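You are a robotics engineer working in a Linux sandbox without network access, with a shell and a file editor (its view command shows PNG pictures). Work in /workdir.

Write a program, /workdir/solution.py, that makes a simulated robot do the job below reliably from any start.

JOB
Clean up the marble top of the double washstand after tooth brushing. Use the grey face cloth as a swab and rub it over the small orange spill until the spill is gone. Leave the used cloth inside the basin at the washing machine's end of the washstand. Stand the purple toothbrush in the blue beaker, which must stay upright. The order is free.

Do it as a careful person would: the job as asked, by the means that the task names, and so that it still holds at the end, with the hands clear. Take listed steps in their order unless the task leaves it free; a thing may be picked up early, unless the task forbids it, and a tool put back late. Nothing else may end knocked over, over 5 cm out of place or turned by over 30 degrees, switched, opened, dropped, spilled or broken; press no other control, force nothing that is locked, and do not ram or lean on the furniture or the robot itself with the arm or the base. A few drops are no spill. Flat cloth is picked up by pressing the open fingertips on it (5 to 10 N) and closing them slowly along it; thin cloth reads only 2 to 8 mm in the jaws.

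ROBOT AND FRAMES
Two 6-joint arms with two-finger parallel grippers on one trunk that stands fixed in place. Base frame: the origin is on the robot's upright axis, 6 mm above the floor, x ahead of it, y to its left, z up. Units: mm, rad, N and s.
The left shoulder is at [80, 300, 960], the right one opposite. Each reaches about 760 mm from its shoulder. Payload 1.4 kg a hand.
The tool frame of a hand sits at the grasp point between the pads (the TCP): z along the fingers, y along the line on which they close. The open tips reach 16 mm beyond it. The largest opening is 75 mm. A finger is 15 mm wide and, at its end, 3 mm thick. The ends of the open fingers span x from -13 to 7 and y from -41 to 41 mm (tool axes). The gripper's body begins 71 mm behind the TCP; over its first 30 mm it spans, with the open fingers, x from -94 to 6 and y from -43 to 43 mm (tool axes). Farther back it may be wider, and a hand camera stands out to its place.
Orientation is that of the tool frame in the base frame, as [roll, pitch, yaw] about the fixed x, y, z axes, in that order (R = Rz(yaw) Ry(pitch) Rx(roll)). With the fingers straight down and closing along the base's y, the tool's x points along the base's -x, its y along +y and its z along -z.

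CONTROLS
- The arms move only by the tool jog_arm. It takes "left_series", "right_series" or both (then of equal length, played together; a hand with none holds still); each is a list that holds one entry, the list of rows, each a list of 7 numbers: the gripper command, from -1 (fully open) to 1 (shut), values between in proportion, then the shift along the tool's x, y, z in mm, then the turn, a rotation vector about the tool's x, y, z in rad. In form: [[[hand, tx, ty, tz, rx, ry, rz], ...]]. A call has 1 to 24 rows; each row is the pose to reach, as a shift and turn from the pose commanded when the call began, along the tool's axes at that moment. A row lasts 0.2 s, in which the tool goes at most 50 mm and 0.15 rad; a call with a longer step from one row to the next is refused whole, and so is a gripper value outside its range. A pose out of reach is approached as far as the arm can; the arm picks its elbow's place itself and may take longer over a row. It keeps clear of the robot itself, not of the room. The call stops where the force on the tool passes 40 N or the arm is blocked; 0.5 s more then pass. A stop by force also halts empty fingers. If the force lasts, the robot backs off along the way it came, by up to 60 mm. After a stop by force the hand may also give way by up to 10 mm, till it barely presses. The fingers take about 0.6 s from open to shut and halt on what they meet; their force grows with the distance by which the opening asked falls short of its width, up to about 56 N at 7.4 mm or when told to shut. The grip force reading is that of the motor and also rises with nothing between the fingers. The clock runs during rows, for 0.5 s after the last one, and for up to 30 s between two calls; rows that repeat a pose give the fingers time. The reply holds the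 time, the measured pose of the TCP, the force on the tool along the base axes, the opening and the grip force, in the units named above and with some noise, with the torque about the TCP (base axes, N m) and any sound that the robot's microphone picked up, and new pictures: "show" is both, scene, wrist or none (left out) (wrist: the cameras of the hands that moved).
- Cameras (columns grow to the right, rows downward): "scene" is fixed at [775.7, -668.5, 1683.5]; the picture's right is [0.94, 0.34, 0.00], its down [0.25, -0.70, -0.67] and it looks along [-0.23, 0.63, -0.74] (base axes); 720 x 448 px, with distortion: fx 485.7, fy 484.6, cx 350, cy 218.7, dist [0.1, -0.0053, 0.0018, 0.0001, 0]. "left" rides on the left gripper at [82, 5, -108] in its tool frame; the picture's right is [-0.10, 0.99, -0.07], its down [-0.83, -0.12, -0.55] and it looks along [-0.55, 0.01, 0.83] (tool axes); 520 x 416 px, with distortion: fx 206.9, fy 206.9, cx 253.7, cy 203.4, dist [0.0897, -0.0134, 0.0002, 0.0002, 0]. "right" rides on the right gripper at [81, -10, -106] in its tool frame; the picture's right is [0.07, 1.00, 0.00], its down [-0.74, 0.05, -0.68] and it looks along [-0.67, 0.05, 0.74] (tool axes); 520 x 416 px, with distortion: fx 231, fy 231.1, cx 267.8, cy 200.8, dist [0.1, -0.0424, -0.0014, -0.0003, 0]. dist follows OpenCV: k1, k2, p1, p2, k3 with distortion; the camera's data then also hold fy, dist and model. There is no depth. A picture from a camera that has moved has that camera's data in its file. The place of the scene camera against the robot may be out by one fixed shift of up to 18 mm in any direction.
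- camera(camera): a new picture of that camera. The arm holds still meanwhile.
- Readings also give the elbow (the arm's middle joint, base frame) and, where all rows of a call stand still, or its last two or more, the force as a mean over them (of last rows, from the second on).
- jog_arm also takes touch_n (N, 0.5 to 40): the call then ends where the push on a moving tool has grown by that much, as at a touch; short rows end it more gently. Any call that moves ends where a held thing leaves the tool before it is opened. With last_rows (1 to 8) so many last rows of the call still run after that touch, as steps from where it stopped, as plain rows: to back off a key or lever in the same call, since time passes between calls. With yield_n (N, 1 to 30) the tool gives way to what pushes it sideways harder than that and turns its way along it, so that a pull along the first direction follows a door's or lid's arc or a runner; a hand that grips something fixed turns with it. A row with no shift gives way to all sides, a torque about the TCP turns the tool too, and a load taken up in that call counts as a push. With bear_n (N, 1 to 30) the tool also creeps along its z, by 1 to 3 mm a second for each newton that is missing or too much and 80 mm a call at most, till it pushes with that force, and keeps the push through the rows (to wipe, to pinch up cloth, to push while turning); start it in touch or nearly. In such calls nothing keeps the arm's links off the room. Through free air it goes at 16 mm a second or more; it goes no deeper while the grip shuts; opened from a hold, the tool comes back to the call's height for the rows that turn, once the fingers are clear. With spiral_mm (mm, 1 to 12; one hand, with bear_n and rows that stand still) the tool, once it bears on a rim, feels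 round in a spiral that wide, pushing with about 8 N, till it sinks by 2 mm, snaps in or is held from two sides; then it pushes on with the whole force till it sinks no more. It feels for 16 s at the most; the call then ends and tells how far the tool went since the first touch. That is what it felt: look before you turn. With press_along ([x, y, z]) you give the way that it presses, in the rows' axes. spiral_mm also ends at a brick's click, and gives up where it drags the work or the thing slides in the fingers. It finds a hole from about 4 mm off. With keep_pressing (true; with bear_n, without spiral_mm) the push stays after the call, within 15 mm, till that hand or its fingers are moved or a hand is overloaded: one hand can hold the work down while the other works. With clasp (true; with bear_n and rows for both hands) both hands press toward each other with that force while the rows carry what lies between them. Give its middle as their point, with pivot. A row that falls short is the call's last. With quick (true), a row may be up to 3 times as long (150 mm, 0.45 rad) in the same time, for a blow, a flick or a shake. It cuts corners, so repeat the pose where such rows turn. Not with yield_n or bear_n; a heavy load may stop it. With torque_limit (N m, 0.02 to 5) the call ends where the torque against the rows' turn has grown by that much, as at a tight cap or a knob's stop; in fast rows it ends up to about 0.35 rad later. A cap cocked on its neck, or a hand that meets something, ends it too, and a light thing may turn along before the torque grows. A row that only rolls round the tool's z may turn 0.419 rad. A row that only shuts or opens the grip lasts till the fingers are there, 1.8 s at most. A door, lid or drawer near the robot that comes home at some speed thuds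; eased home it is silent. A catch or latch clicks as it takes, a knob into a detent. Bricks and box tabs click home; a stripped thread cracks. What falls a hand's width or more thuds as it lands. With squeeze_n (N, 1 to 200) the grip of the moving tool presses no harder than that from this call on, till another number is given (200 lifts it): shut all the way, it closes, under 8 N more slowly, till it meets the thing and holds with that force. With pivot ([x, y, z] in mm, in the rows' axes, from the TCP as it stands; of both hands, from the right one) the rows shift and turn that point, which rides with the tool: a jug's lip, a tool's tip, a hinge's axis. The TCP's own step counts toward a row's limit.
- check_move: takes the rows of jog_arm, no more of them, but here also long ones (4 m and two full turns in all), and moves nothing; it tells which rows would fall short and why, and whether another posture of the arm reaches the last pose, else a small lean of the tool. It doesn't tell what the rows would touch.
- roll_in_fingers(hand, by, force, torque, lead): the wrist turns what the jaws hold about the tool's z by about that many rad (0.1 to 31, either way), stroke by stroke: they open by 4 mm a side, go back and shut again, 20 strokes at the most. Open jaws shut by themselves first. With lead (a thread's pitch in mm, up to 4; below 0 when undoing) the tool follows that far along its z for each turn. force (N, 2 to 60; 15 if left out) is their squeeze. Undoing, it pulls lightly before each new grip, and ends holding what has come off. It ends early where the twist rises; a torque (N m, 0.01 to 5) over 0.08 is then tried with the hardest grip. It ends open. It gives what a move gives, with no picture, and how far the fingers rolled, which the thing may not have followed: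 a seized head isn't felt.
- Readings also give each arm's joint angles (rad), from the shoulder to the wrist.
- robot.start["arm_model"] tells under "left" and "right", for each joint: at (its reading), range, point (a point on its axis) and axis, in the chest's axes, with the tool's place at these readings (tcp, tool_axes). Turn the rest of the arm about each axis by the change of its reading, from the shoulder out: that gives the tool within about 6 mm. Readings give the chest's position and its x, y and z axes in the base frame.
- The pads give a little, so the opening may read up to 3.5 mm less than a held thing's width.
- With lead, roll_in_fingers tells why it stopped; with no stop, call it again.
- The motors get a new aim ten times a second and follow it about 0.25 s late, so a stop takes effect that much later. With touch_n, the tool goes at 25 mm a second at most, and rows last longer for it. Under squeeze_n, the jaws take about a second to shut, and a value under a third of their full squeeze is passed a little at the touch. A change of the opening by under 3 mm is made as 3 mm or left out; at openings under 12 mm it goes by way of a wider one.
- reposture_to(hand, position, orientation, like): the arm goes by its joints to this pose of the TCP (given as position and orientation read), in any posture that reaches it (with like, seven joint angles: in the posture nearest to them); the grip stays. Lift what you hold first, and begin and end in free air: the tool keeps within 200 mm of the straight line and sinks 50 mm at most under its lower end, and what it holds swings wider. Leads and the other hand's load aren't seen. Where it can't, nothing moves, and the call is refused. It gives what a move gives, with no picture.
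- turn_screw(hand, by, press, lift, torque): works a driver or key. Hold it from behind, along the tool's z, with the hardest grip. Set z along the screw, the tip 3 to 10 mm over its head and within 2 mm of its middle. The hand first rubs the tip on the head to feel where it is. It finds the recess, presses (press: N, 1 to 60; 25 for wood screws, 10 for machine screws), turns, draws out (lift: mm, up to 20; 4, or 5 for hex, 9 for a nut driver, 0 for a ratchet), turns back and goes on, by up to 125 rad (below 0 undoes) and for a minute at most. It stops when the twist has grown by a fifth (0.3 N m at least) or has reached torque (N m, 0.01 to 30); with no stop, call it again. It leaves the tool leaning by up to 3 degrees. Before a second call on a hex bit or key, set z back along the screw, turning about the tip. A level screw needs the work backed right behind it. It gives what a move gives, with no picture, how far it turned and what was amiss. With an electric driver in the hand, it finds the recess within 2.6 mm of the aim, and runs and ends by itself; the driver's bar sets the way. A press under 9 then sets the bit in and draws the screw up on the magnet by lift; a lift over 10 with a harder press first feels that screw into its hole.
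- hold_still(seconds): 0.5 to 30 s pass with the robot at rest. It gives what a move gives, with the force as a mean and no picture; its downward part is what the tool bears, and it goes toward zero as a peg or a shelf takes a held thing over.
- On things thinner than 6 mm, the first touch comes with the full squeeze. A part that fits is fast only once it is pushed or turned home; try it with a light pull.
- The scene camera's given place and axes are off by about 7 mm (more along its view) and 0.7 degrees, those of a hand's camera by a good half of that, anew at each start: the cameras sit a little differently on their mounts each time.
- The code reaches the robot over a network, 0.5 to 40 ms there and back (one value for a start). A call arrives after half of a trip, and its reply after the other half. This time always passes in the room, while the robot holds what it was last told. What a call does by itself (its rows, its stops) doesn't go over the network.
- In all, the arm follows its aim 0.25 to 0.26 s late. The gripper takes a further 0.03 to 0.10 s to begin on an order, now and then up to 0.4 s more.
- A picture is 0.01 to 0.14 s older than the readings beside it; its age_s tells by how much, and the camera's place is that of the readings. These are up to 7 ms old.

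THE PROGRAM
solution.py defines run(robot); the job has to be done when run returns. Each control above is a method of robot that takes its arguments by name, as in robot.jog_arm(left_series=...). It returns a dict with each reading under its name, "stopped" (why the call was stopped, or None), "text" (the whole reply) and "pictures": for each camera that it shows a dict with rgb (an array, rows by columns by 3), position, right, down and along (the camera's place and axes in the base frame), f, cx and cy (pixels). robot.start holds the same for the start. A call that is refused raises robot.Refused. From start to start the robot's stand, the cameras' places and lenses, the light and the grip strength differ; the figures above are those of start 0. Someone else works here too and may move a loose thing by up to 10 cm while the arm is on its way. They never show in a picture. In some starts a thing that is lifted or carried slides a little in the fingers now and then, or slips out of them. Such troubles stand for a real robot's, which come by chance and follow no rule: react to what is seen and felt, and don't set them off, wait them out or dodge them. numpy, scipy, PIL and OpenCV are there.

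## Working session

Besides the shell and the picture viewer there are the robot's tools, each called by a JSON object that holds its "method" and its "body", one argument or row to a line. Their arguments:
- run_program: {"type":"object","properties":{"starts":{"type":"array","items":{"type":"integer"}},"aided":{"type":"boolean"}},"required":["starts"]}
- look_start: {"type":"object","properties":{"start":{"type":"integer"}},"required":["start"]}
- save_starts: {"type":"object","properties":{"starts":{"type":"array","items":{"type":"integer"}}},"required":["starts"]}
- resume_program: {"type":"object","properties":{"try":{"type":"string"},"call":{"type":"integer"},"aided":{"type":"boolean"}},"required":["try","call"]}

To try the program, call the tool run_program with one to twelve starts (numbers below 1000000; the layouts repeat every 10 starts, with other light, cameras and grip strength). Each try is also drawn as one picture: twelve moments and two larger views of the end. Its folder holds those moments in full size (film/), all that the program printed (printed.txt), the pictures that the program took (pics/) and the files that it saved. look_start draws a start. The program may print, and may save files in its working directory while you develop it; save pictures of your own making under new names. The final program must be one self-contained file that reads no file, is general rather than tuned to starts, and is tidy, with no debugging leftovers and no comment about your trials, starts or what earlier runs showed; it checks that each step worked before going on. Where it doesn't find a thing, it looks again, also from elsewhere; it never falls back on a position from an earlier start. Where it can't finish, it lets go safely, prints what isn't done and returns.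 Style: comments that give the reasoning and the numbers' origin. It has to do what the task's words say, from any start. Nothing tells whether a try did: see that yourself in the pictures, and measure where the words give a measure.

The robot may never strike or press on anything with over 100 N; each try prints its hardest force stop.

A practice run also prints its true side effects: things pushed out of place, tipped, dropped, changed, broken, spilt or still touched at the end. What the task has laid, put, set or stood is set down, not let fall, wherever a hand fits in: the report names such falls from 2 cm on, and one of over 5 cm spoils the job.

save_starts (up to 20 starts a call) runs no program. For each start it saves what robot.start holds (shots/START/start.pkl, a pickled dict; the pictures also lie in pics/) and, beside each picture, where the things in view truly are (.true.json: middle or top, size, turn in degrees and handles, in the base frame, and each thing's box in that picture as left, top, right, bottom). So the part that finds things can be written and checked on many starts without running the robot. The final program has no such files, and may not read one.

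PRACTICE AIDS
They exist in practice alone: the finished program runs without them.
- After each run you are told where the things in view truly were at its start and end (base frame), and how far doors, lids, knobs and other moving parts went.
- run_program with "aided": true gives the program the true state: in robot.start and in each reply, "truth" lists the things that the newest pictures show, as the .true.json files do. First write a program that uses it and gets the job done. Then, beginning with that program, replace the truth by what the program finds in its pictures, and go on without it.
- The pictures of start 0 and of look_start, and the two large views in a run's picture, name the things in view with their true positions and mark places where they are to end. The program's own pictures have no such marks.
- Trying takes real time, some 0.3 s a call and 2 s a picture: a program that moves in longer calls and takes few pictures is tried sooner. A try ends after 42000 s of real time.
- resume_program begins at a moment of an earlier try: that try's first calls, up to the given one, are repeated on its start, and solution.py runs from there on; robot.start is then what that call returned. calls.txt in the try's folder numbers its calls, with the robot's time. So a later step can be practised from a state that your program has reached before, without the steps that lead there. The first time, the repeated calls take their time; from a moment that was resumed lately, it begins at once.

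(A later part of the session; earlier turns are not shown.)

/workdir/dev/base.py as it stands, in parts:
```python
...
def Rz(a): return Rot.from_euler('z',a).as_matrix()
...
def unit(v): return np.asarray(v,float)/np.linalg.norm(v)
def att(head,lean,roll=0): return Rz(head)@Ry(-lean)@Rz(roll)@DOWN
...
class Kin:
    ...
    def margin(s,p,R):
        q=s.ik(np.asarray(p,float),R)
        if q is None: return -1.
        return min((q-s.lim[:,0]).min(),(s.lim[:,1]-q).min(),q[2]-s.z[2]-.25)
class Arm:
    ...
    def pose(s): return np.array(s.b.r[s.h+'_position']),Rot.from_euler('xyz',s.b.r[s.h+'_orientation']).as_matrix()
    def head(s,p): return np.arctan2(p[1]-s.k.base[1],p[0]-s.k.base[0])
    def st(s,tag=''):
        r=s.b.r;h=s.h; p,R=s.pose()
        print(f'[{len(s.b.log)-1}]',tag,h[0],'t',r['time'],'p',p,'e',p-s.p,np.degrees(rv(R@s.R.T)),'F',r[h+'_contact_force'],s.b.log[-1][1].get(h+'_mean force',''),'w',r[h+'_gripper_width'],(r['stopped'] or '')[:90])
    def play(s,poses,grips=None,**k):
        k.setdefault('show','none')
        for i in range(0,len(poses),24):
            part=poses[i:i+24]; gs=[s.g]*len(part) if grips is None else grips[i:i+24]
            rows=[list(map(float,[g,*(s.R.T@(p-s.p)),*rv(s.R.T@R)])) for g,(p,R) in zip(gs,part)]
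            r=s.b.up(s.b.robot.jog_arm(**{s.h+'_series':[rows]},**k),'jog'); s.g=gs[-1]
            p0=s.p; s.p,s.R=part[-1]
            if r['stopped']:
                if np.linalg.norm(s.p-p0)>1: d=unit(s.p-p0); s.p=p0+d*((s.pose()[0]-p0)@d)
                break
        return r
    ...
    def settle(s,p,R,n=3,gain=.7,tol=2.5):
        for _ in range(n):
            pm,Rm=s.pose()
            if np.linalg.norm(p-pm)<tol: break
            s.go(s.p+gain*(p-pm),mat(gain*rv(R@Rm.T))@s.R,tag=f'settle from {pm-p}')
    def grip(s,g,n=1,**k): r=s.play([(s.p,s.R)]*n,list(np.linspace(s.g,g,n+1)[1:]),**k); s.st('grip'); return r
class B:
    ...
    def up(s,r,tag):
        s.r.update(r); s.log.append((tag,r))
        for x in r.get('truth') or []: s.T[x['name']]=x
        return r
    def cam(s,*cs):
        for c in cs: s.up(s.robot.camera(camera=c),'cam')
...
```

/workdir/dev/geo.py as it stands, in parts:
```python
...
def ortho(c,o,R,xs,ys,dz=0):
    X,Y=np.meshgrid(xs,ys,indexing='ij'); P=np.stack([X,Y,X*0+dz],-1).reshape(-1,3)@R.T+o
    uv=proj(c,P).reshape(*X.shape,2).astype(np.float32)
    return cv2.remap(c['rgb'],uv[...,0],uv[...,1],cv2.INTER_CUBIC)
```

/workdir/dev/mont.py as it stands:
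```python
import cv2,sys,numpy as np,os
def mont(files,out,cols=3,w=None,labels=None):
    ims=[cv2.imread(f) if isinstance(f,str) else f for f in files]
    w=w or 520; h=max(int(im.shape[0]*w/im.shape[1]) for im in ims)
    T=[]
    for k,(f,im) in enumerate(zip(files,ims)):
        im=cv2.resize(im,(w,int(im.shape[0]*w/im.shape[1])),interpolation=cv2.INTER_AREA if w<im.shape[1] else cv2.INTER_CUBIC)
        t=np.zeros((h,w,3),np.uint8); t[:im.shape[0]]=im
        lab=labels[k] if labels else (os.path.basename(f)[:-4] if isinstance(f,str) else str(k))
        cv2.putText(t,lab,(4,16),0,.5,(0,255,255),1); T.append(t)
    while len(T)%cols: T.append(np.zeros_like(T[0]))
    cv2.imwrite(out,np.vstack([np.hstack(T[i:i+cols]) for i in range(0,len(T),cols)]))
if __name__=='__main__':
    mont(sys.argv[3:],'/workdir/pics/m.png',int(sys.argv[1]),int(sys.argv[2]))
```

```bash
cd /workdir/runs/004_start0; head -36 printed.txt | cut -c1-220; python3 -c "
import pickle
L=pickle.load(open('log.pkl','rb'))
for i in (2,8,9,10,11): print(i,L[i][1].get('left_joint angles'),[k for k in L[i][1] if not k.startswith(('left_','right_','chest'))])"
```

```text
[1]  l t 1.1 p [304.7 300.  956.5] e [-1.6  0.3 -3.5] [0.  0.9 0.1] F [-0.2, 0.2, -3.2]  w 74.9 
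[2]  l t 2.6 p [ 330.   299.9 1076.4] e [ 0.  -0.1 -3.6] [0.2 0.6 0.4] F [1.9, -1.1, -1.0]  w 74.9 
[3]  r t 3.7 p [ 399.4 -296.4  952.9] e [-1.   0.8 -7.1] [-0.   0.9  0.1] F [-2.3, -0.2, -3.8]  w 74.9 
[4]  r t 5.0 p [ 330.4 -300.2 1079.7] e [ 0.4 -0.2 -0.3] [-0.2  0.4 -0.1] F [3.8, 0.5, 3.8]  w 74.9 
joint path -0.03661327370630185
[8]  l t 10.1 p [405.8 180.5 973.9] e [-4.5 26.5 18.9] [-5.1 -3.6  9.6] F [-1.6, 1.8, -1.3]  w 44.9 
[9] held l t 11.6 p [405.8 180.5 973.9] e [-4.5 26.5 18.9] [-5.1 -3.6  9.6] F [-2.2, 1.4, 0.1] [-1.63, 1.67, -0.36] w 44.9 
joint path -0.0748399051708526
[10] settle from [-4.5 26.5 18.9] l t 12.5 p [406.6 175.8 969.5] e [-6.9 40.3 27.7] [-7.4 -5.6 14.2] F [-6.4, 4.1, -3.2]  w 44.9 
joint path -0.11834074304644981
[11] settle from [-3.7 21.8 14.5] l t 13.4 p [408.6 169.  963.8] e [-7.6 48.8 32.2] [-9.4 -6.8 16.8] F [-6.4, 3.7, -2.3]  w 44.9 
joint path -0.1645921225912892
[12] settle from [-1.7 15.   8.8] l t 14.2 p [410.2 166.7 961.8] e [-7.2 57.  36.3] [-11.2  -8.2  19.3] F [-1.3, 0.8, 0.0]  w 44.9 
joint path 0.017642751146898172
[14]  l t 15.5 p [420.4 157.8 917.5] e [ 3.  48.1 42. ] [-11.3  -8.5  19. ] F [-2.5, 2.7, 0.9]  w 44.9 
[15] settle from [10.1  3.8 12.5] l t 16.3 p [415.6 151.1 907.4] e [ 5.3 44.1 40.7] [-11.4  -8.8  18.9] F [0.2, 0.8, 1.5]  w 44.9 
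[16] settle from [ 5.3 -2.9  2.4] l t 17.0 p [412.8 152.4 904.5] e [ 6.1 43.3 39.5] [-11.4  -8.6  19.2] F [0.7, 0.4, 0.6]  w 44.9 
[17] settle from [ 2.5 -1.6 -0.5] l t 17.7 p [409.8 153.3 902.5] e [ 4.8 43.1 37.1] [-11.   -8.2  19. ] F [2.9, -0.3, 1.2]  w 44.9 
[20] step l t 19.1 p [410.3 151.7 901.4] e [ 5.3 41.5 41. ] [-11.2  -8.4  18.9] F [-0.1, 0.5, 1.5] [0.7, 0.08, 1.53] w 44.9 
[21] step l t 20.4 p [411.1 151.3 896.9] e [ 6.1 41.1 41.5] [-11.2  -8.4  18.9] F [0.4, 0.1, 2.2] [0.0, 0.53, 1.57] w 44.9 
[22] step l t 21.8 p [412.3 150.4 891.7] e [ 7.3 40.2 41.3] [-11.3  -8.4  18.9] F [0.2, 0.9, 1.2] [-0.27, 0.68, 1.59] w 44.9 
[23] step l t 23.1 p [413.3 149.5 886.6] e [ 8.3 39.3 41.2] [-11.3  -8.4  18.9] F [-0.6, 0.7, 1.6] [-0.21, 0.17, 1.88] w 44.9 
[24] step l t 24.4 p [414.2 148.6 881.3] e [ 9.2 38.4 40.9] [-11.2  -8.4  18.8] F [0.4, 0.1, 1.1] [0.16, 0.3, 1.55] w 44.9 
[25] step l t 25.8 p [415.2 147.6 878. ] e [10.2 37.4 42.6] [-11.2  -8.5  18.7] F [-0.2, -0.5, 2.2] [0.46, 0.19, 2.53] w 44.9 
[26] step l t 27.1 p [415.4 147.6 877.6] e [10.4 37.4 47.2] [-11.2  -8.6  18.7] F [-1.6, 1.6, 4.0] [-2.13, 1.49, 3.56] w 44.9 
[27] step l t 28.4 p [415.6 147.8 877.3] e [10.6 37.6 51.9] [-11.   -8.6  18.5] F [-3.6, 1.2, 4.5] [-3.94, 2.72, 4.01] w 44.9 
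[28] step l t 29.7 p [416.2 148.1 876.6] e [11.2 37.9 56.2] [-10.2  -9.1  18.3] F [-4.0, 1.7, 5.9] [-4.03, 2.48, 5.52] w 44.9 
[29] step l t 31.1 p [416.5 148.1 876. ] e [11.5 37.9 60.6] [-9.8 -9.4 18.1] F [-5.2, 2.2, 6.7] [-5.55, 3.23, 6.97] w 44.9 
[30] step l t 32.4 p [416.6 148.  875.5] e [11.6 37.8 65.1] [-9.4 -9.5 18.1] F [-5.5, 2.0, 8.4] [-6.12, 2.65, 8.56] w 44.9 
[31] step l t 33.7 p [416.5 147.9 875.1] e [11.5 37.7 69.7] [-9.  -9.6 17.9] F [-6.3, 2.2, 9.9] [-6.55, 1.75, 10.15] w 44.6 
[33] up l t 35.1 p [416.5 147.9 875.4] e [11.5 37.7 67. ] [-9.  -9.6 17.9] F [-2.1, -1.0, 10.3] [-2.57, -0.88, 9.74] w 44.9 
[34] up l t 36.4 p [416.5 147.9 875.5] e [11.5 37.7 64.1] [-9.  -9.6 17.9] F [-0.4, -2.1, 9.5] [-0.76, -2.4, 9.12] w 44.9 
[35] up l t 37.8 p [416.5 148.  875.6] e [11.5 37.8 61.2] [-9.  -9.6 17.9] F [-2.2, -1.3, 7.5] [-2.33, -1.63, 7.53] w 44.9 
[36] up l t 39.1 p [416.5 148.1 875.7] e [11.5 37.9 58.3] [-9.  -9.6 17.9] F [-3.1, -1.2, 7.9] [-2.72, -0.98, 6.96] w 44.9 
[37] up l t 40.4 p [416.4 148.2 875.9] e [11.4 38.  55.5] [-8.8 -9.6 17.9] F [-1.5, -2.3, 6.2] [-1.62, -2.22, 6.4] w 44.9 
[38] up l t 41.7 p [416.2 148.3 876.1] e [11.2 38.1 52.7] [-8.8 -9.5 17.9] F [-1.8, -1.7, 5.4] [-1.3, -2.06, 5.37] w 44.9 
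2 [-0.016, -0.077, 0.0, 1.501, 1.393, 1.47, -0.291] ['stopped', 'text', 'time', "left joints allow a turn about the tool's z of", 'truth', 'pictures']
8 [0.524, 0.586, 0.0, 1.155, 1.529, 1.798, -0.838] ['stopped', 'text', 'time', 'left hand out of reach, approached as far as the arm can', "left joints allow a turn about the tool's z of", 'truth', 'pictures']
9 [0.524, 0.586, 0.0, 1.155, 1.529, 1.798, -0.838] ['stopped', 'text', 'time', 'truth', 'pictures']
10 [0.543, 0.606, 0.0, 1.152, 1.527, 1.815, -0.853] ['stopped', 'text', 'time', 'left hand out of reach, approached as far as the arm can', "left joints allow a turn about the tool's z of", 'truth', 'pictures']
11 [0.56, 0.632, 0.0, 1.138, 1.529, 1.822, -0.883] ['stopped', 'text', 'time', 'left hand out of reach, approached as far as the arm can', "left joints allow a turn about the tool's z of", 'truth', 'pictures']
```

```bash
cd /workdir/runs/004_start0/pics; ls *.png | tr '\n' ' '; python3 /workdir/dev/mont.py 3 520 $(ls *_left.png | sed -n '2p;3p;5p;6p;8p') $(ls *_right.png | tail -1)
```

```text
000_left.png 000_right.png 000_scene.png 006_scene.png 007_left.png 008_right.png 015_left.png 021_left.png 022_scene.png 038_left.png 050_left.png 051_scene.png 053_left.png 054_scene.png 060_scene.png 061_right.png 062_left.png 
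```

View /workdir/pics/m.png

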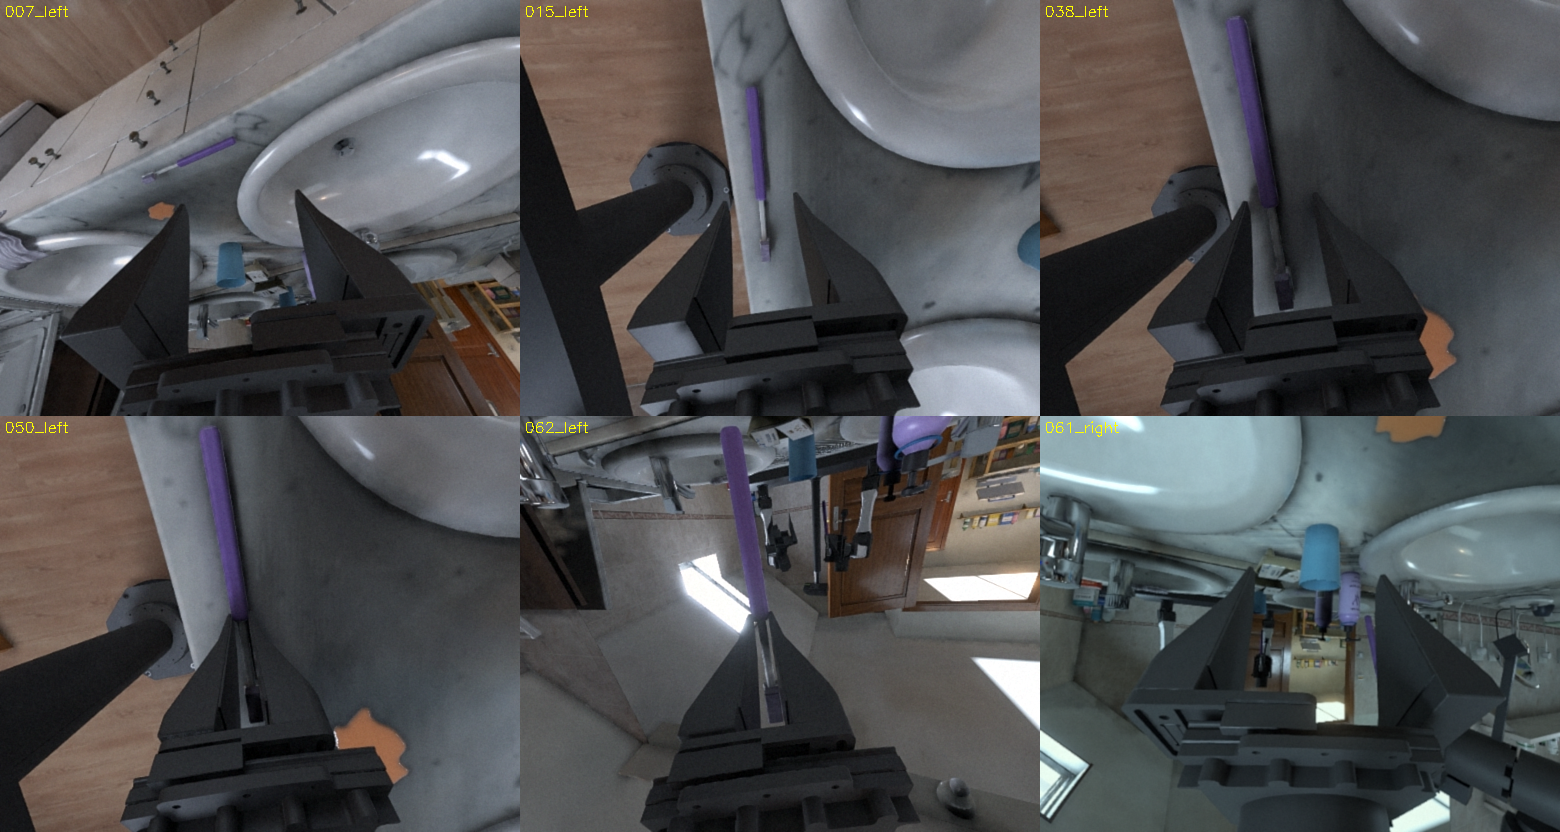

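```bash
cd /workdir; python3 - <<'E'
import re
s=open('dev/base.py').read()
s=s.replace("""            if r['stopped']:
""","""            if any('out of reach' in x for x in r): print('OUT OF REACH'); s.p,s.R=s.pose()
            if r['stopped']:
""")
s=s.replace("""    def grip(s""","""    def reset(s,p=None,R=None):
        if p is None: p,R=s.pose()
        s.b.up(s.b.robot.reposture_to(hand=s.h,position=list(map(float,p)),orientation=list(Rot.from_matrix(R).as_euler('xyz'))),'rep'); s.p,s.R=p,R; s.st('reset')
    def view(s,T,dist,zmin):
        for dd in (0,40,80,120,180,240):
          for lean in np.arange(-.1,1.3,.05):
            R=att(s.head(T),lean); p=T-R@(np.array([82,0,-106])+(dist+dd)*unit([-.29,0,1]))
            if p[2]>zmin and s.k.margin(p,R)>.06: return p,R
    def touch(s,n=12,step=8):
        for i in range(n):
            z=s.pose()[0][2]; s.go(s.p-step*UP,hold=2,tag='touch')
            if i and z-s.pose()[0][2]<.3*step: break
    def grip(s""")
open('dev/base.py','w').write(s)
E
cat dev/base.py > solution.py; cat > dev/aided.py <<'E'
def axis(t):
    a=np.radians(t['yaw']); return np.array([np.cos(a),np.sin(a),0])
def tb(b,a):
    t=b.T['toothbrush']; p,R=a.pose(); print('   brush',{k:t[k] for k in t if k not in('name','box','size')},'in tool',R.T@(t['centre']-p),'toolx',np.degrees(np.arctan2(R[1,0],R[0,0])).round(1),np.degrees(np.arcsin(R[2,0])).round(1))
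def tc(b,a):
    t=b.T['grey face cloth']; p,R=a.pose(); print('   cloth',t['centre']-p,(t['own_corners']-p).round().tolist(),t['lies_open'])
def grasp(G,u,al,dy):
    u=Rz(dy)@u; x=-u*np.cos(al)+UP*np.sin(al); z=-UP*np.cos(al)-u*np.sin(al); R=np.c_[x,np.cross(z,x),z]
    return G-R@[-6,0,16],R
def place(a,C,e,al,lean,dh):
    hd=a.head(C)+dh; d=np.array([np.cos(hd),np.sin(hd),0]); out=[]
    for off,ln in ((-90*d+40*UP,lean),(25*UP,lean+.15),(-25*UP+3*d,lean+.1),(-92*UP+18*d,lean)):
        R=att(hd,np.pi/2-al+ln); out.append((C+off-R@e,R))
    return out
def plan(b):
    t=b.T['toothbrush']; z0=t['foot_top_z'][0]; u=axis(t); G=np.array(t['centre'])+12*u; G[2]=z0
    C=np.array(b.T['rinsing beaker']['centre']); C[2]=z0+105; best=[]
    for a in (b.L,b.Rr):
      for al in (.45,.35,.25,.15,.05):
        for dy in (0,.1,-.1,.2,-.2):
            p,R=grasp(G,u,al,dy)
            if min(a.k.margin(p,R),a.k.margin(p+35*UP,R))<.05: continue
            e=R.T@(G-Rz(dy)@u*103+5*UP-p)
            for lean in (.25,.35,.45):
                if min(a.k.margin(*x) for x in place(a,C,e,al,lean,0))>.05:
                    best.append((abs(al-.35)+2*abs(dy)+lean,a.h,al,dy,lean,a,p,R,e)); break
    best.sort(key=lambda x:x[0]); print([x[:5] for x in best[:1]],set(x[1] for x in best))
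    return best[0]+(C,z0)
def park(a): a.go([300,a.k.base[1]*1.1,1080],att(0,.35))
def brush(b):
    _,h,al,dy,lean,a,p,R,e,C,z0=plan(b); o=b.Rr if a is b.L else b.L
    a.go(*a.view(np.array(b.T['toothbrush']['centre']),230,z0+90)); b.cam(h)
    _,h,al,dy,lean,a,p,R,e,C,z0=plan(b)
    a.g=-.1; a.go(p+35*UP,R); a.settle(p+35*UP,R,2); b.cam(h,'scene')
    _,h,al,dy,lean,a,p,R,e,C,z0=plan(b)
    a.settle(p+20*UP,R,2,gain=1)
    a.touch(); b.cam(h); a.grip(1,3); b.cam(h); tb(b,a)
    a.go(p+30*UP); b.cam(h); tb(b,a)
    o.go(*o.view(C,400,z0+120))
    a.go(*a.view(C-50*UP,330,z0+170)); b.cam(h,'scene',o.h); tb(b,a)
    C[:2]=b.T['rinsing beaker']['centre'][:2]
    for i,(p,R) in enumerate(place(a,C,e,al,lean,0)):
        a.go(p,R,step=20)
        if i in (1,3): a.settle(p,R,2); b.cam('scene','right','left'); tb(b,a)
    a.grip(.1,4)
    a.go(a.p-70*a.R[:,2]+20*UP); b.cam('scene','right','left'); tb(b,a)
    a.go(*a.view(C-30*UP,350,z0+170)); b.cam(h)
    park(a); park(o)
    return z0
def go(b,robot):
    for a,sg in ((b.L,1),(b.Rr,-1)):
        a.go([a.p[0],a.p[1],max(a.p[2],960)]); park(a)
    b.cam('scene','left','right')
    z0=brush(b)
    a=b.Rr; h='right'; a.g=-1
    t=b.T['right basin']; Rw=Rz(np.radians(t['yaw']+90)); O=np.array(t['top']); O[2]=z0; S=O+Rw@[-138,357,0]
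    a.reset(); a.go(*a.view(S,240,z0+70)); b.cam(h,'scene')
    c=np.array(b.T['grey face cloth']['centre']); a.go(*a.view(c,250,z0+120)); b.cam(h)
    c=np.array(b.T['grey face cloth']['centre']); c[2]=b.T['grey face cloth']['top_z']; c+=Rw@[12,0,0]
    for lean in np.arange(0,.6,.03):
        R=att(a.head(c),lean,np.radians(t['yaw']+90)-a.head(c)); p=c-R@[-3,0,16]
        if a.k.margin(p+25*UP,R)>.05: break
    a.go(p+25*UP,R); a.settle(p+20*UP,R,2); b.cam(h); a.touch(); b.cam(h)
    a.grip(1,10,bear_n=7); a.p=a.pose()[0]; b.cam(h); tc(b,a)
    a.go(a.p+15*UP)
    a.go(c+125*UP,att(a.head(c),.4)); b.cam(h,'scene'); tc(b,a); a.reset()
    b.L.go(*b.L.view(S,330,z0+170))
    for lean in np.arange(0,1,.03):
        R=att(a.head(S),lean,ROLL); p=S-R@[-3,0,16]; d=Rz(a.head(S))[:,0]
        if min(a.k.margin(p+40*UP,R),a.k.margin(p+30*d,R))>.05: break
    print('lean',lean)
    a.go(p+120*UP,att(a.head(S),lean+.2,ROLL)); b.cam(h,'scene','left'); tc(b,a)
    a.go(p+30*UP,R,step=15); a.touch(); b.cam(h,'scene','left'); tc(b,a)
    for k in range(2):
        a.p=np.r_[a.p[:2],a.pose()[0][2]]; p[2]=a.p[2]
        a.play([(p+25*np.array([np.cos(t),np.sin(t),0])*(i<23),R) for i,t in enumerate(np.arange(24)*np.pi/6)],bear_n=6,press_along=list(R.T@-UP)); a.st('wipe'); b.cam('left','scene'); tc(b,a)
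        a.p=np.r_[a.p[:2],a.pose()[0][2]]
        a.go(p+110*UP-80*d,att(a.head(S),lean+.2,ROLL)); b.cam(h,'scene','left'); tc(b,a)
        if k==0: a.go(p+30*UP,R,step=15); a.touch()
    D=O+Rw@[-25,45,-121]
    for lean in np.arange(0,1,.03):
        R=att(a.head(D),lean,ROLL); p=D-R@[-3,0,16]
        if a.k.margin(p+140*UP,R)>.05: break
    a.go(p+240*UP,att(a.head(D),lean+.2,ROLL)); b.cam(h,'scene')
    a.go(p+140*UP,R); a.go(p+45*UP,R,step=15); b.cam(h,'scene'); tc(b,a); a.grip(-1,4); b.cam(h); tc(b,a)
    a.go(p+140*UP,R); b.cam(h); a.go(p+240*UP,att(a.head(D),lean+.2,ROLL)); b.cam(h); park(a); b.cam('scene')
ROLL=1.5
E
cat dev/aided.py >> solution.py
```

```text
(no output)
```

{"method": "run_program", "body": {
  "starts": [0],
  "aided": true
}}

```text
start 0: the program crashed; ended at 85 s after 87 calls; force stops 0; side effects: rinse beaker tipped; rinse beaker was pushed out of place; grey cloth is still touched; picture: runs/005_start0/film.png
truly, at the start (base frame, mm): grey face cloth middle [441.0, -315.0, 862.0], its own corners [[398.0, -251.0, 824.0], [398.0, -382.0, 823.0], [509.0, -373.0, 871.0], [502.0, -244.0, 871.0]], 75% lying open; right basin top [654.0, -308.0, 738.0], turned -87.0 degrees; toothbrush middle [410.0, 174.0, 867.0], turned -89.0 degrees; rinsing beaker middle [739.0, 83.0, 912.0], turned -72.0 degrees; right basin stopper middle [674.0, -307.0, 751.0], slid to 15.0 (shut 0.0, open 15.0); top vanity drawer middle [576.0, 68.0, 745.0], slid to 0.0 (shut 0.0, open 336.0); left basin stopper middle [637.0, 462.0, 751.0], slid to 15.0 (shut 0.0, open 15.0); right basin tap lever middle [806.0, -322.0, 1000.0], turned to -0.0 degrees (shut 0.0, open 28.0)
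truly, at the end (base frame, mm): grey face cloth middle [494.0, -63.0, 951.0], its own corners [[473.0, -80.0, 877.0], [529.0, -87.0, 881.0], [490.0, 6.0, 987.0], [481.0, -3.0, 967.0]], 28% lying open; right basin top [654.0, -308.0, 738.0], turned -87.0 degrees; toothbrush middle [655.0, 124.0, 870.0], turned 155.0 degrees; rinsing beaker middle [698.0, 102.0, 895.0], turned -110.0 degrees; top vanity drawer middle [576.0, 68.0, 745.0], slid to 0.0 (shut 0.0, open 336.0); right basin stopper middle [674.0, -307.0, 751.0], slid to 15.0 (shut 0.0, open 15.0); right basin tap lever middle [806.0, -322.0, 1000.0], turned to -0.0 degrees (shut 0.0, open 28.0); sample sachet middle [899.0, 39.0, 906.0], turned 11.0 degrees; sample sachet middle [899.0, 49.0, 881.0], turned -91.0 degrees; right basin tap head middle [857.0, -298.0, 991.0], turned to 22.0 degrees (shut -60.0, open 60.0); footed soap dish middle [898.0, 72.0, 881.0], turned -85.0 degrees; sample sachet middle [896.0, 104.0, 906.0], turned -7.0 degrees; sample sachet middle [897.0, 94.0, 881.0], turned -82.0 degrees; second vanity drawer middle [566.0, 68.0, 562.0], slid to 0.0 (shut 0.0, open 336.0)
truly, parts that move: right basin stopper slides from 0 (shut) to 15 (open) mm: 15 at the start, 15 to 15 on the way, 15 at the end; top vanity drawer slides from 0 (shut) to 336 (open) mm: 0 at the start, 0 to 0 on the way, 0 at the end; left basin stopper slides from 0 (shut) to 15 (open) mm: 15 at the start, 15 to 15 on the way, 15 at the end; right basin tap lever turns from 0 (shut) to 28 (open) degrees: -0 at the start, -0 to -0 on the way, -0 at the end; left basin tap lever turns from 0 (shut) to 28 (open) degrees: -0 at the start, -0 to -0 on the way, -0 at the end; second vanity drawer slides from 0 (shut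) to 336 (open) mm: 0 at the start, 0 to 0 on the way, 0 at the end; right basin tap head turns from -60 (shut) to 60 (open) degrees: 22 at the start, 22 to 22 on the way, 22 at the end; lavender soap pump slides from 0 (shut) to 12 (open) mm: -0 at the start, -0 to -0 on the way, -0 at the end
, 9.72] w 2.3 
   cloth [ -8.   -2.3 -12.6] [[-29.0, 58.0, -52.0], [-25.0, -65.0, -53.0], [57.0, -25.0, 5.0], [38.0, 39.0, 2.0]] 0.43
[71]  r t 75.2 p [ 433.8 -315.7  878.6] e [  2.8   0.  -12. ] [-0.6  2.6  0.2] F [-10.1, 0.0, 3.2]  w 2.3 
[72]  r t 76.5 p [ 473.  -311.8  977.1] e [ 20.    2.6 -28.9] [-0.3  0.8  0.4] F [8.2, -0.3, 3.0]  w 2.3 
   cloth [  1.   -0.2 -37.1] [[-15.0, 51.0, -102.0], [-18.0, -42.0, -106.0], [64.0, -11.0, 9.0], [63.0, 7.0, -9.0]] 0.31
[75] reset r t 77.3 p [ 472.6 -311.4  976.4] e [-0.4  0.4 -0.7] [0.  0.2 0.2] F [2.3, -0.1, 0.8]  w 2.3 
[76]  l t 79.4 p [ 427.7   83.8 1058.3] e [0.5 1.  4.5] [-0.2 -0.5  0.5] F [-8.0, 5.1, -6.4]  w 34.0 
lean 0.32999999999999996
OUT OF REACH
[77]  r t 82.9 p [489.7 -51.7 992.6] e [0. 0. 0.] [0. 0. 0.] F [-7.9, -6.2, -4.1]  w 2.0 
   cloth [  5.3 -11.3 -40.6] [[-15.0, -28.0, -116.0], [41.0, -36.0, -110.0], [0.0, 58.0, -5.0], [-8.0, 50.0, -25.0]] 0.29
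OUT OF REACH
[81]  r t 83.7 p [489.7 -51.8 992.8] e [0. 0. 0.] [0. 0. 0.] F [-4.9, -4.6, -1.9]  w 2.0 
OUT OF REACH
[82] touch r t 84.4 p [489.7 -51.8 992.1] e [0. 0. 0.] [0. 0. 0.] F [-3.7, -4.5, -2.0]  w 2.0 
OUT OF REACH
[83] touch r t 85.2 p [489.7 -51.8 992.1] e [0. 0. 0.] [0. 0. 0.] F [-3.5, -4.1, -2.8]  w 2.0 
   cloth [  4.3 -11.2 -41.1] [[-17.0, -28.0, -115.0], [39.0, -35.0, -111.0], [0.0, 58.0, -5.0], [-9.0, 49.0, -25.0]] 0.28
Traceback (most recent call last):
  File "solution.py", line 99, in run
    try: go(b,robot)
         ~~^^^^^^^^^
  File "solution.py", line 176, in go
    a.play([(p+25*np.array([np.cos(t),np.sin(t),0])*(i<23),R) for i,t in enumerate(np.arange(24)*np.pi/6)],bear_n=6,press_along=list(R.T@-UP)); a.st('wipe'); b.cam('left','scene'); tc(b,a)
    ~~~~~~^^^^^^^^^^^^^^^^^^^^^^^^^^^^^^^^^^^^^^^^^^^^^^^^^^^^^^^^^^^^^^^^^^^^^^^^^^^^^^^^^^^^^^^^^^^^^^^^^^^^^^^^^^^^^^^^^^^^^^^^^^^^^^^^^^^^
  File "solution.py", line 53, in play
    r=s.b.up(s.b.robot.jog_arm(**{s.h+'_series':[rows]},**k),'jog'); s.g=gs[-1]
             ~~~~~~~~~~~~~~~~~^^^^^^^^^^^^^^^^^^^^^^^^^^^^^^
Refused: row 1 steps farther than a row can; nothing moved
```

```bash
cd /workdir/runs/005_start0; head -52 printed.txt | cut -c1-200; python3 -c "
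import pickle
L=pickle.load(open('log.pkl','rb'))
print({k:v for k,v in L[77][1].items() if 'reach' in k})"; cd pics;  python3 /workdir/dev/mont.py 3 520 $(ls *_scene.png | sed -n '4,7p') $(ls *_right.png | sed -n '4,5p')
```

```text
[1]  l t 1.1 p [305.  300.  956.6] e [-1.3  0.3 -3.4] [0.  0.9 0.1] F [-1.1, 0.1, -3.5]  w 74.9 
[2]  l t 2.5 p [ 300.7  329.8 1077.3] e [ 0.7 -0.2 -2.7] [ 0.2  0.3 -0. ] F [-0.1, -2.0, -3.2]  w 74.9 
[3]  r t 3.6 p [ 399.7 -296.9  952.6] e [-0.7  0.3 -7.4] [-0.1  0.9 -0. ] F [-1.0, 0.0, -3.6]  w 74.9 
[4]  r t 5.1 p [ 302.6 -330.5 1084.3] e [ 2.6 -0.5  4.3] [-0.3 -0.6  0.1] F [3.0, 1.2, 4.0]  w 74.9 
[(0.25, 'left', 0.35, 0, 0.25)] {'left'}
[8]  l t 7.3 p [421.8 170.5 986.4] e [0.3 0.6 3.7] [ 0.1 -0.4  0.3] F [-8.1, 3.4, -4.1]  w 74.9 
[(0.25, 'left', 0.35, 0, 0.25)] {'left'}
[10]  l t 10.1 p [410.7 163.  910.8] e [ 0.5  0.8 -0.3] [-0.4  0.3  0.5] F [4.5, -2.1, 1.2]  w 40.9 
[(0.25, 'left', 0.35, 0, 0.25)] {'left'}
[13] settle from [ 0.5  0.8 14.7] l t 10.9 p [410.  161.3 897.5] e [ 0.3 -0.   1.1] [-0.3 -0.   0.4] F [1.3, -1.4, 1.5]  w 40.9 
[14] touch l t 12.0 p [410.7 160.5 892.5] e [ 1.  -0.8  4.1] [-0.6 -0.4  0.5] F [0.1, 0.8, 1.2] [0.83, -0.44, 1.84] w 40.9 
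[15] touch l t 13.1 p [411.3 160.  883.9] e [ 1.6 -1.3  3.5] [-0.6 -0.4  0.3] F [0.0, 0.4, 0.7] [0.15, 0.51, 1.9] w 40.9 
[16] touch l t 14.2 p [411.  160.1 877.4] e [ 1.3 -1.2  5. ] [-0.6 -0.5  0.3] F [-0.2, -0.4, 2.0] [0.14, 0.07, 2.58] w 40.9 
[17] touch l t 15.4 p [411.5 160.9 876.8] e [ 1.8 -0.4 12.4] [ 0.  -0.9  0.1] F [0.4, -1.8, 6.0] [1.07, -1.73, 5.29] w 40.9 
[19] grip l t 17.1 p [412.2 160.7 876.8] e [ 2.5 -0.6 12.4] [ 0.1 -1.1 -0. ] F [3.4, -2.7, 5.5] [0.97, -1.31, 4.75] w 11.2 
   brush {'centre': [414.0, 174.0, 868.0], 'yaw': -91.0, 'tilt': 0, 'foot_top_z': [859.0, 876.0]} in tool [ 9.3  1.7 12.9] toolx 91.0 20.5
[21]  l t 18.1 p [408.8 163.9 898.4] e [-1.4  1.7 -7.7] [ 0.9  0.4 -0. ] F [4.3, -3.7, -2.5]  w 10.9 
   brush {'centre': [411.0, 176.0, 888.0], 'yaw': -91.0, 'tilt': 2, 'foot_top_z': [879.0, 897.0]} in tool [ 7.5  2.3 14.1] toolx 90.4 21.3
[23]  r t 21.1 p [ 533.1  -35.8 1117.4] e [-0.2 -2.8  3.5] [ 0.1 -0.4 -0.5] F [-9.2, -5.6, -8.1]  w 74.9 
[24]  l t 24.4 p [ 587.5  129.1 1045.2] e [-0.8 -2.1 -8.7] [ 0.4  1.2 -0.7] F [-2.3, 0.8, -2.4]  w 10.9 
   brush {'centre': [590.0, 129.0, 1026.0], 'yaw': -21.0, 'tilt': 64, 'foot_top_z': [940.0, 1111.0]} in tool [11.7  0.7 15.4] toolx 161.5 -44.5
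[28]  l t 26.3 p [ 619.8  120.  1092.4] e [ 1.9 -1.7 -8.3] [ 0.5  1.3 -0.3] F [8.2, -3.6, 0.9]  w 10.9 
[29]  l t 27.6 p [ 688.    98.8 1077.5] e [-2.2  0.2 -1.5] [ 0.3  0.8 -0.2] F [-8.9, 3.4, -0.7]  w 10.9 
[30] settle from [-2.2  0.2 -1.5] l t 28.5 p [ 689.9   99.9 1079.4] e [-1.9  1.5 -0.7] [ 0.2  0.6 -0. ] F [-8.3, 2.2, -1.2]  w 10.9 
   brush {'centre': [705.0, 95.0, 1064.0], 'yaw': 165.0, 'tilt': 112, 'foot_top_z': [977.0, 1152.0]} in tool [16.2 -0.1 15.1] toolx -17.4 -87.2
[34]  l t 29.7 p [ 697.1   96.2 1039.6] e [-0.3 -0.1  8.1] [-0.1 -0.3  0. ] F [-0.5, -0.3, 0.9]  w 10.9 
[35]  l t 31.1 p [720.   89.6 978.7] e [-0.8  0.8 10. ] [-0.4 -1.1  0.1] F [-7.4, 2.0, 2.7]  w 10.9 
[36] settle from [-0.8  0.8 10. ] l t 31.8 p [721.4  88.3 978.5] e [ 0.1  0.  16.9] [-0.7 -1.9  0.1] F [-7.6, 3.3, 1.1]  w 10.9 
[37] settle from [ 0.6 -0.5  9.8] l t 32.5 p [723.4  88.7 978.2] e [ 2.6  0.  23.5] [-1.  -2.8  0.3] F [-2.4, -0.5, 1.7]  w 10.9 
   brush {'centre': [737.0, 85.0, 962.0], 'yaw': 167.0, 'tilt': 105, 'foot_top_z': [872.0, 1052.0]} in tool [15.1  0.6 15.3] toolx 163.1 -85.6
[41] grip l t 34.1 p [723.6  87.7 979. ] e [ 2.8 -1.  24.3] [-1.1 -3.   0.2] F [-4.9, 2.0, 1.8] [-4.97, 1.63, 2.02] w 34.0 
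[42]  l t 35.3 p [657.2 108.6 972.3] e [  2.5  -1.3 -11.5] [0.3 1.3 0.1] F [7.0, -3.0, -1.5]  w 34.0 
   brush {'centre': [675.0, 98.0, 935.0], 'yaw': 168.0, 'tilt': 152, 'foot_top_z': [885.0, 984.0]} in tool [33.8 -4.6 25.6] toolx 162.9 -81.3
[46]  l t 37.1 p [ 570.8  136.9 1085.5] e [-0.7  0.4  2.3] [-0.3 -0.2 -0.1] F [-9.7, 2.8, -6.1]  w 34.0 
[48]  l t 39.8 p [ 299.2  329.6 1079.8] e [-0.8 -0.4 -0.2] [ 0.4 -0.1  0.2] F [-3.7, -1.0, -3.5]  w 34.0 
[49]  r t 42.5 p [ 303.1 -329.  1081.9] e [3.1 1.  1.9] [-0.2 -0.2 -0.1] F [3.4, 1.4, 3.5]  w 74.9 
[50] reset r t 43.2 p [ 303.3 -329.  1081.7] e [ 0.2  0.  -0.2] [0. 0. 0.] F [-0.1, 0.2, -0.1]  w 74.9 
[51]  r t 46.2 p [468.4  14.2 977.8] e [ 2.8 -2.2  0.1] [ 0.1 -0.4 -0.8] F [-0.5, -0.3, -1.3]  w 74.9 
[54]  r t 48.8 p [ 438.3 -314.5  998.6] e [-1.6  0.5  1.9] [ 0.4 -0.6 -0. ] F [-9.9, 2.1, -4.9]  w 74.9 
[56]  r t 49.9 p [ 449.6 -315.7  926.7] e [-0.4 -1.2  4.7] [ 0.1 -0.4 -0.6] F [-5.8, 1.1, -1.9]  w 74.9 
[57] settle from [-0.4 -1.2  9.7] r t 50.7 p [ 450.5 -314.6  920.2] e [ 0.2 -0.9  5. ] [ 0.1 -0.8 -0.5] F [1.7, -1.0, 0.6]  w 74.9 
[58] settle from [ 0.5 -0.1  3.2] r t 51.4 p [ 450.5 -314.3  917.6] e [ 0.6 -0.6  4.6] [ 0.  -0.8 -0.5] F [-4.4, -0.3, 1.0]  w 74.9 
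[60] touch r t 52.5 p [ 449.8 -313.5  909.7] e [-0.1  0.2  4.7] [ 0.1 -0.7 -0.4] F [0.0, -0.4, 1.2] [-0.15, -0.4, 1.57] w 74.9 
[61] touch r t 53.7 p [ 451.  -313.5  901.9] e [1.1 0.2 4.9] [ 0.  -0.9 -0.4] F [-0.1, 0.4, 2.6] [-0.14, -0.62, 1.8] w 74.9 
[62] touch r t 54.8 p [ 450.  -313.6  893.4] e [0.1 0.1 4.4] [ 0.1 -0.7 -0.4] F [-2.1, -0.7, 1.4] [-1.89, -0.03, 1.08] w 74.9 
[63] touch r t 55.9 p [ 447.1 -313.8  888.7] e [-2.8 -0.1  7.7] [ 0.2  0.2 -0.1] F [-2.8, 0.5, 2.4] [-2.18, -0.07, 3.22] w 74.9 
[64] touch r t 57.1 p [ 443.3 -313.3  885.1] e [-6.6  0.4 12.1] [0.1 1.1 0. ] F [-0.5, -1.0, 5.6] [-1.25, -0.67, 5.2] w 74.9 
[65] touch r t 58.2 p [ 440.4 -313.2  882.2] e [-9.5  0.5 17.2] [0.3 1.7 0.1] F [0.0, -0.9, 7.6] [0.04, -0.92, 7.5] w 74.9 
[66] touch r t 59.3 p [ 436.9 -312.1  877.8] e [-13.    1.6  20.8] [0.7 2.1 0.3] F [-1.5, -0.5, 8.9] [-0.54, -0.74, 9.56] w 74.9 
[67] touch r t 60.4 p [ 437.1 -312.1  877.1] e [-12.8   1.6  28.1] [0.8 2.1 0.3] F [3.3, -0.3, 14.4] [3.93, -0.76, 13.81] w 74.9 
[69] grip r t 74.4 p [ 431.  -315.7  875.6] e [-18.9  -2.   26.6] [-0.6  3.2  0.2] F [-6.0, 0.5, 8.7] [-1.86, -0.16, 9.72] w 2.3 
   cloth [ -8.   -2.3 -12.6] [[-29.0, 58.0, -52.0], [-25.0, -65.0, -53.0], [57.0, -25.0, 5.0], [38.0, 39.0, 2.0]] 0.43
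{'right hand out of reach, approached as far as the arm can': 'row 14 (row 14: the arm would meet the other arm; short by 9.0 mm and 0.052 rad)'}
```

View /workdir/pics/m.png

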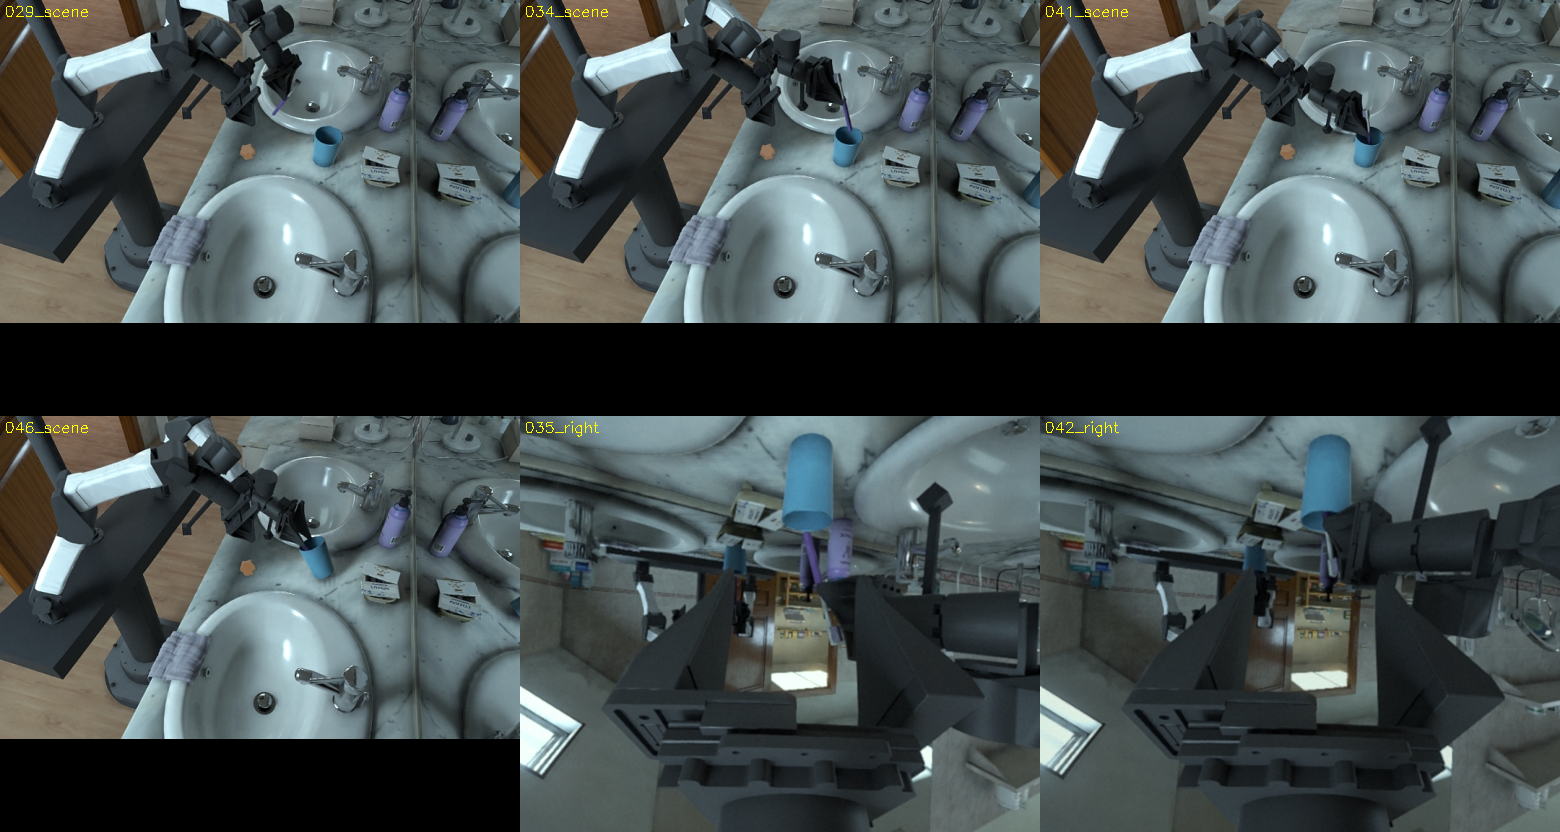

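```bash
cd /workdir/dev; cat > t3.py <<'E'
from geo import *
from mont import mont
L=pickle.load(open('/workdir/runs/005_start0/log.pkl','rb'))
ims=[]
for i in (9,11,18):
    c=L[i][1]['pictures']['left']
    xs=np.arange(445,375,-.25); ys=np.arange(290,60,-.25)
    im=ortho(c,np.array([0,0,865.]),np.eye(3),xs,ys)[...,::-1].copy(); im=np.clip(im*1.6,0,255).astype(np.uint8)
    for y in range(60,291,10): cv2.line(im,(int((290-y)*4),270),(int((290-y)*4),280),(0,255,255)); cv2.putText(im,str(y),(int((290-y)*4)-10,266),0,.35,(0,255,255))
    ims.append(im)
mont(ims,'/workdir/pics/m.png',1,920)
E
python3 t3.py
```

```text
(no output)
```

View /workdir/pics/m.png

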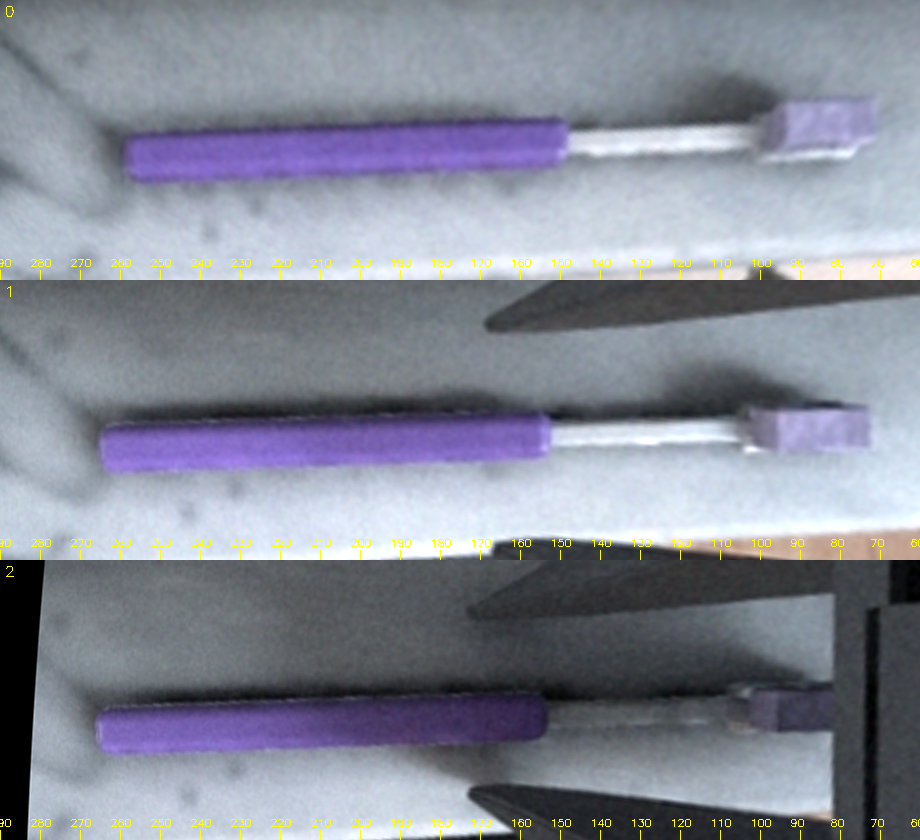

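```bash
cd /workdir; python3 - <<'E'
s=open('dev/aided.py').read()
s=s.replace("G-R@[-6,0,16],R","G-R@[0,0,16]+9*np.sin(al)*UP,R").replace("+12*u","+36*u").replace("u*103","u*127")
s=s.replace("o.go(*o.view(C,400,z0+120))","o.go(*o.view(C,480,z0+120))")
s=s.replace("""    a.grip(.1,4)
    a.go(a.p-70*a.R[:,2]+20*UP)""","""    a.go(a.pose()[0]+3*UP); a.grip(.1,4); b.cam('scene'); tb(b,a)
    a.go(a.p+35*UP-10*a.R[:,2]); a.go(a.p-70*a.R[:,2]+30*UP)""")
s=s.replace("c+=Rw@[12,0,0]","c+=Rw@[-5,0,0]")
s=s.replace("a.grip(1,10,bear_n=7); a.p=a.pose()[0];","a.go(a.p-12*UP,hold=2); a.grip(1,10);")
s=s.replace("a.go(a.p+15*UP)\n","a.go(a.pose()[0]+25*UP)\n")
s=s.replace("    b.L.go(*b.L.view(S,330,z0+170))\n","    b.L.go([330,400,1060],att(-1.0,.6))\n")
open('dev/aided.py','w').write(s)
E
cat dev/base.py dev/aided.py > solution.py
```

```text
(no output)
```

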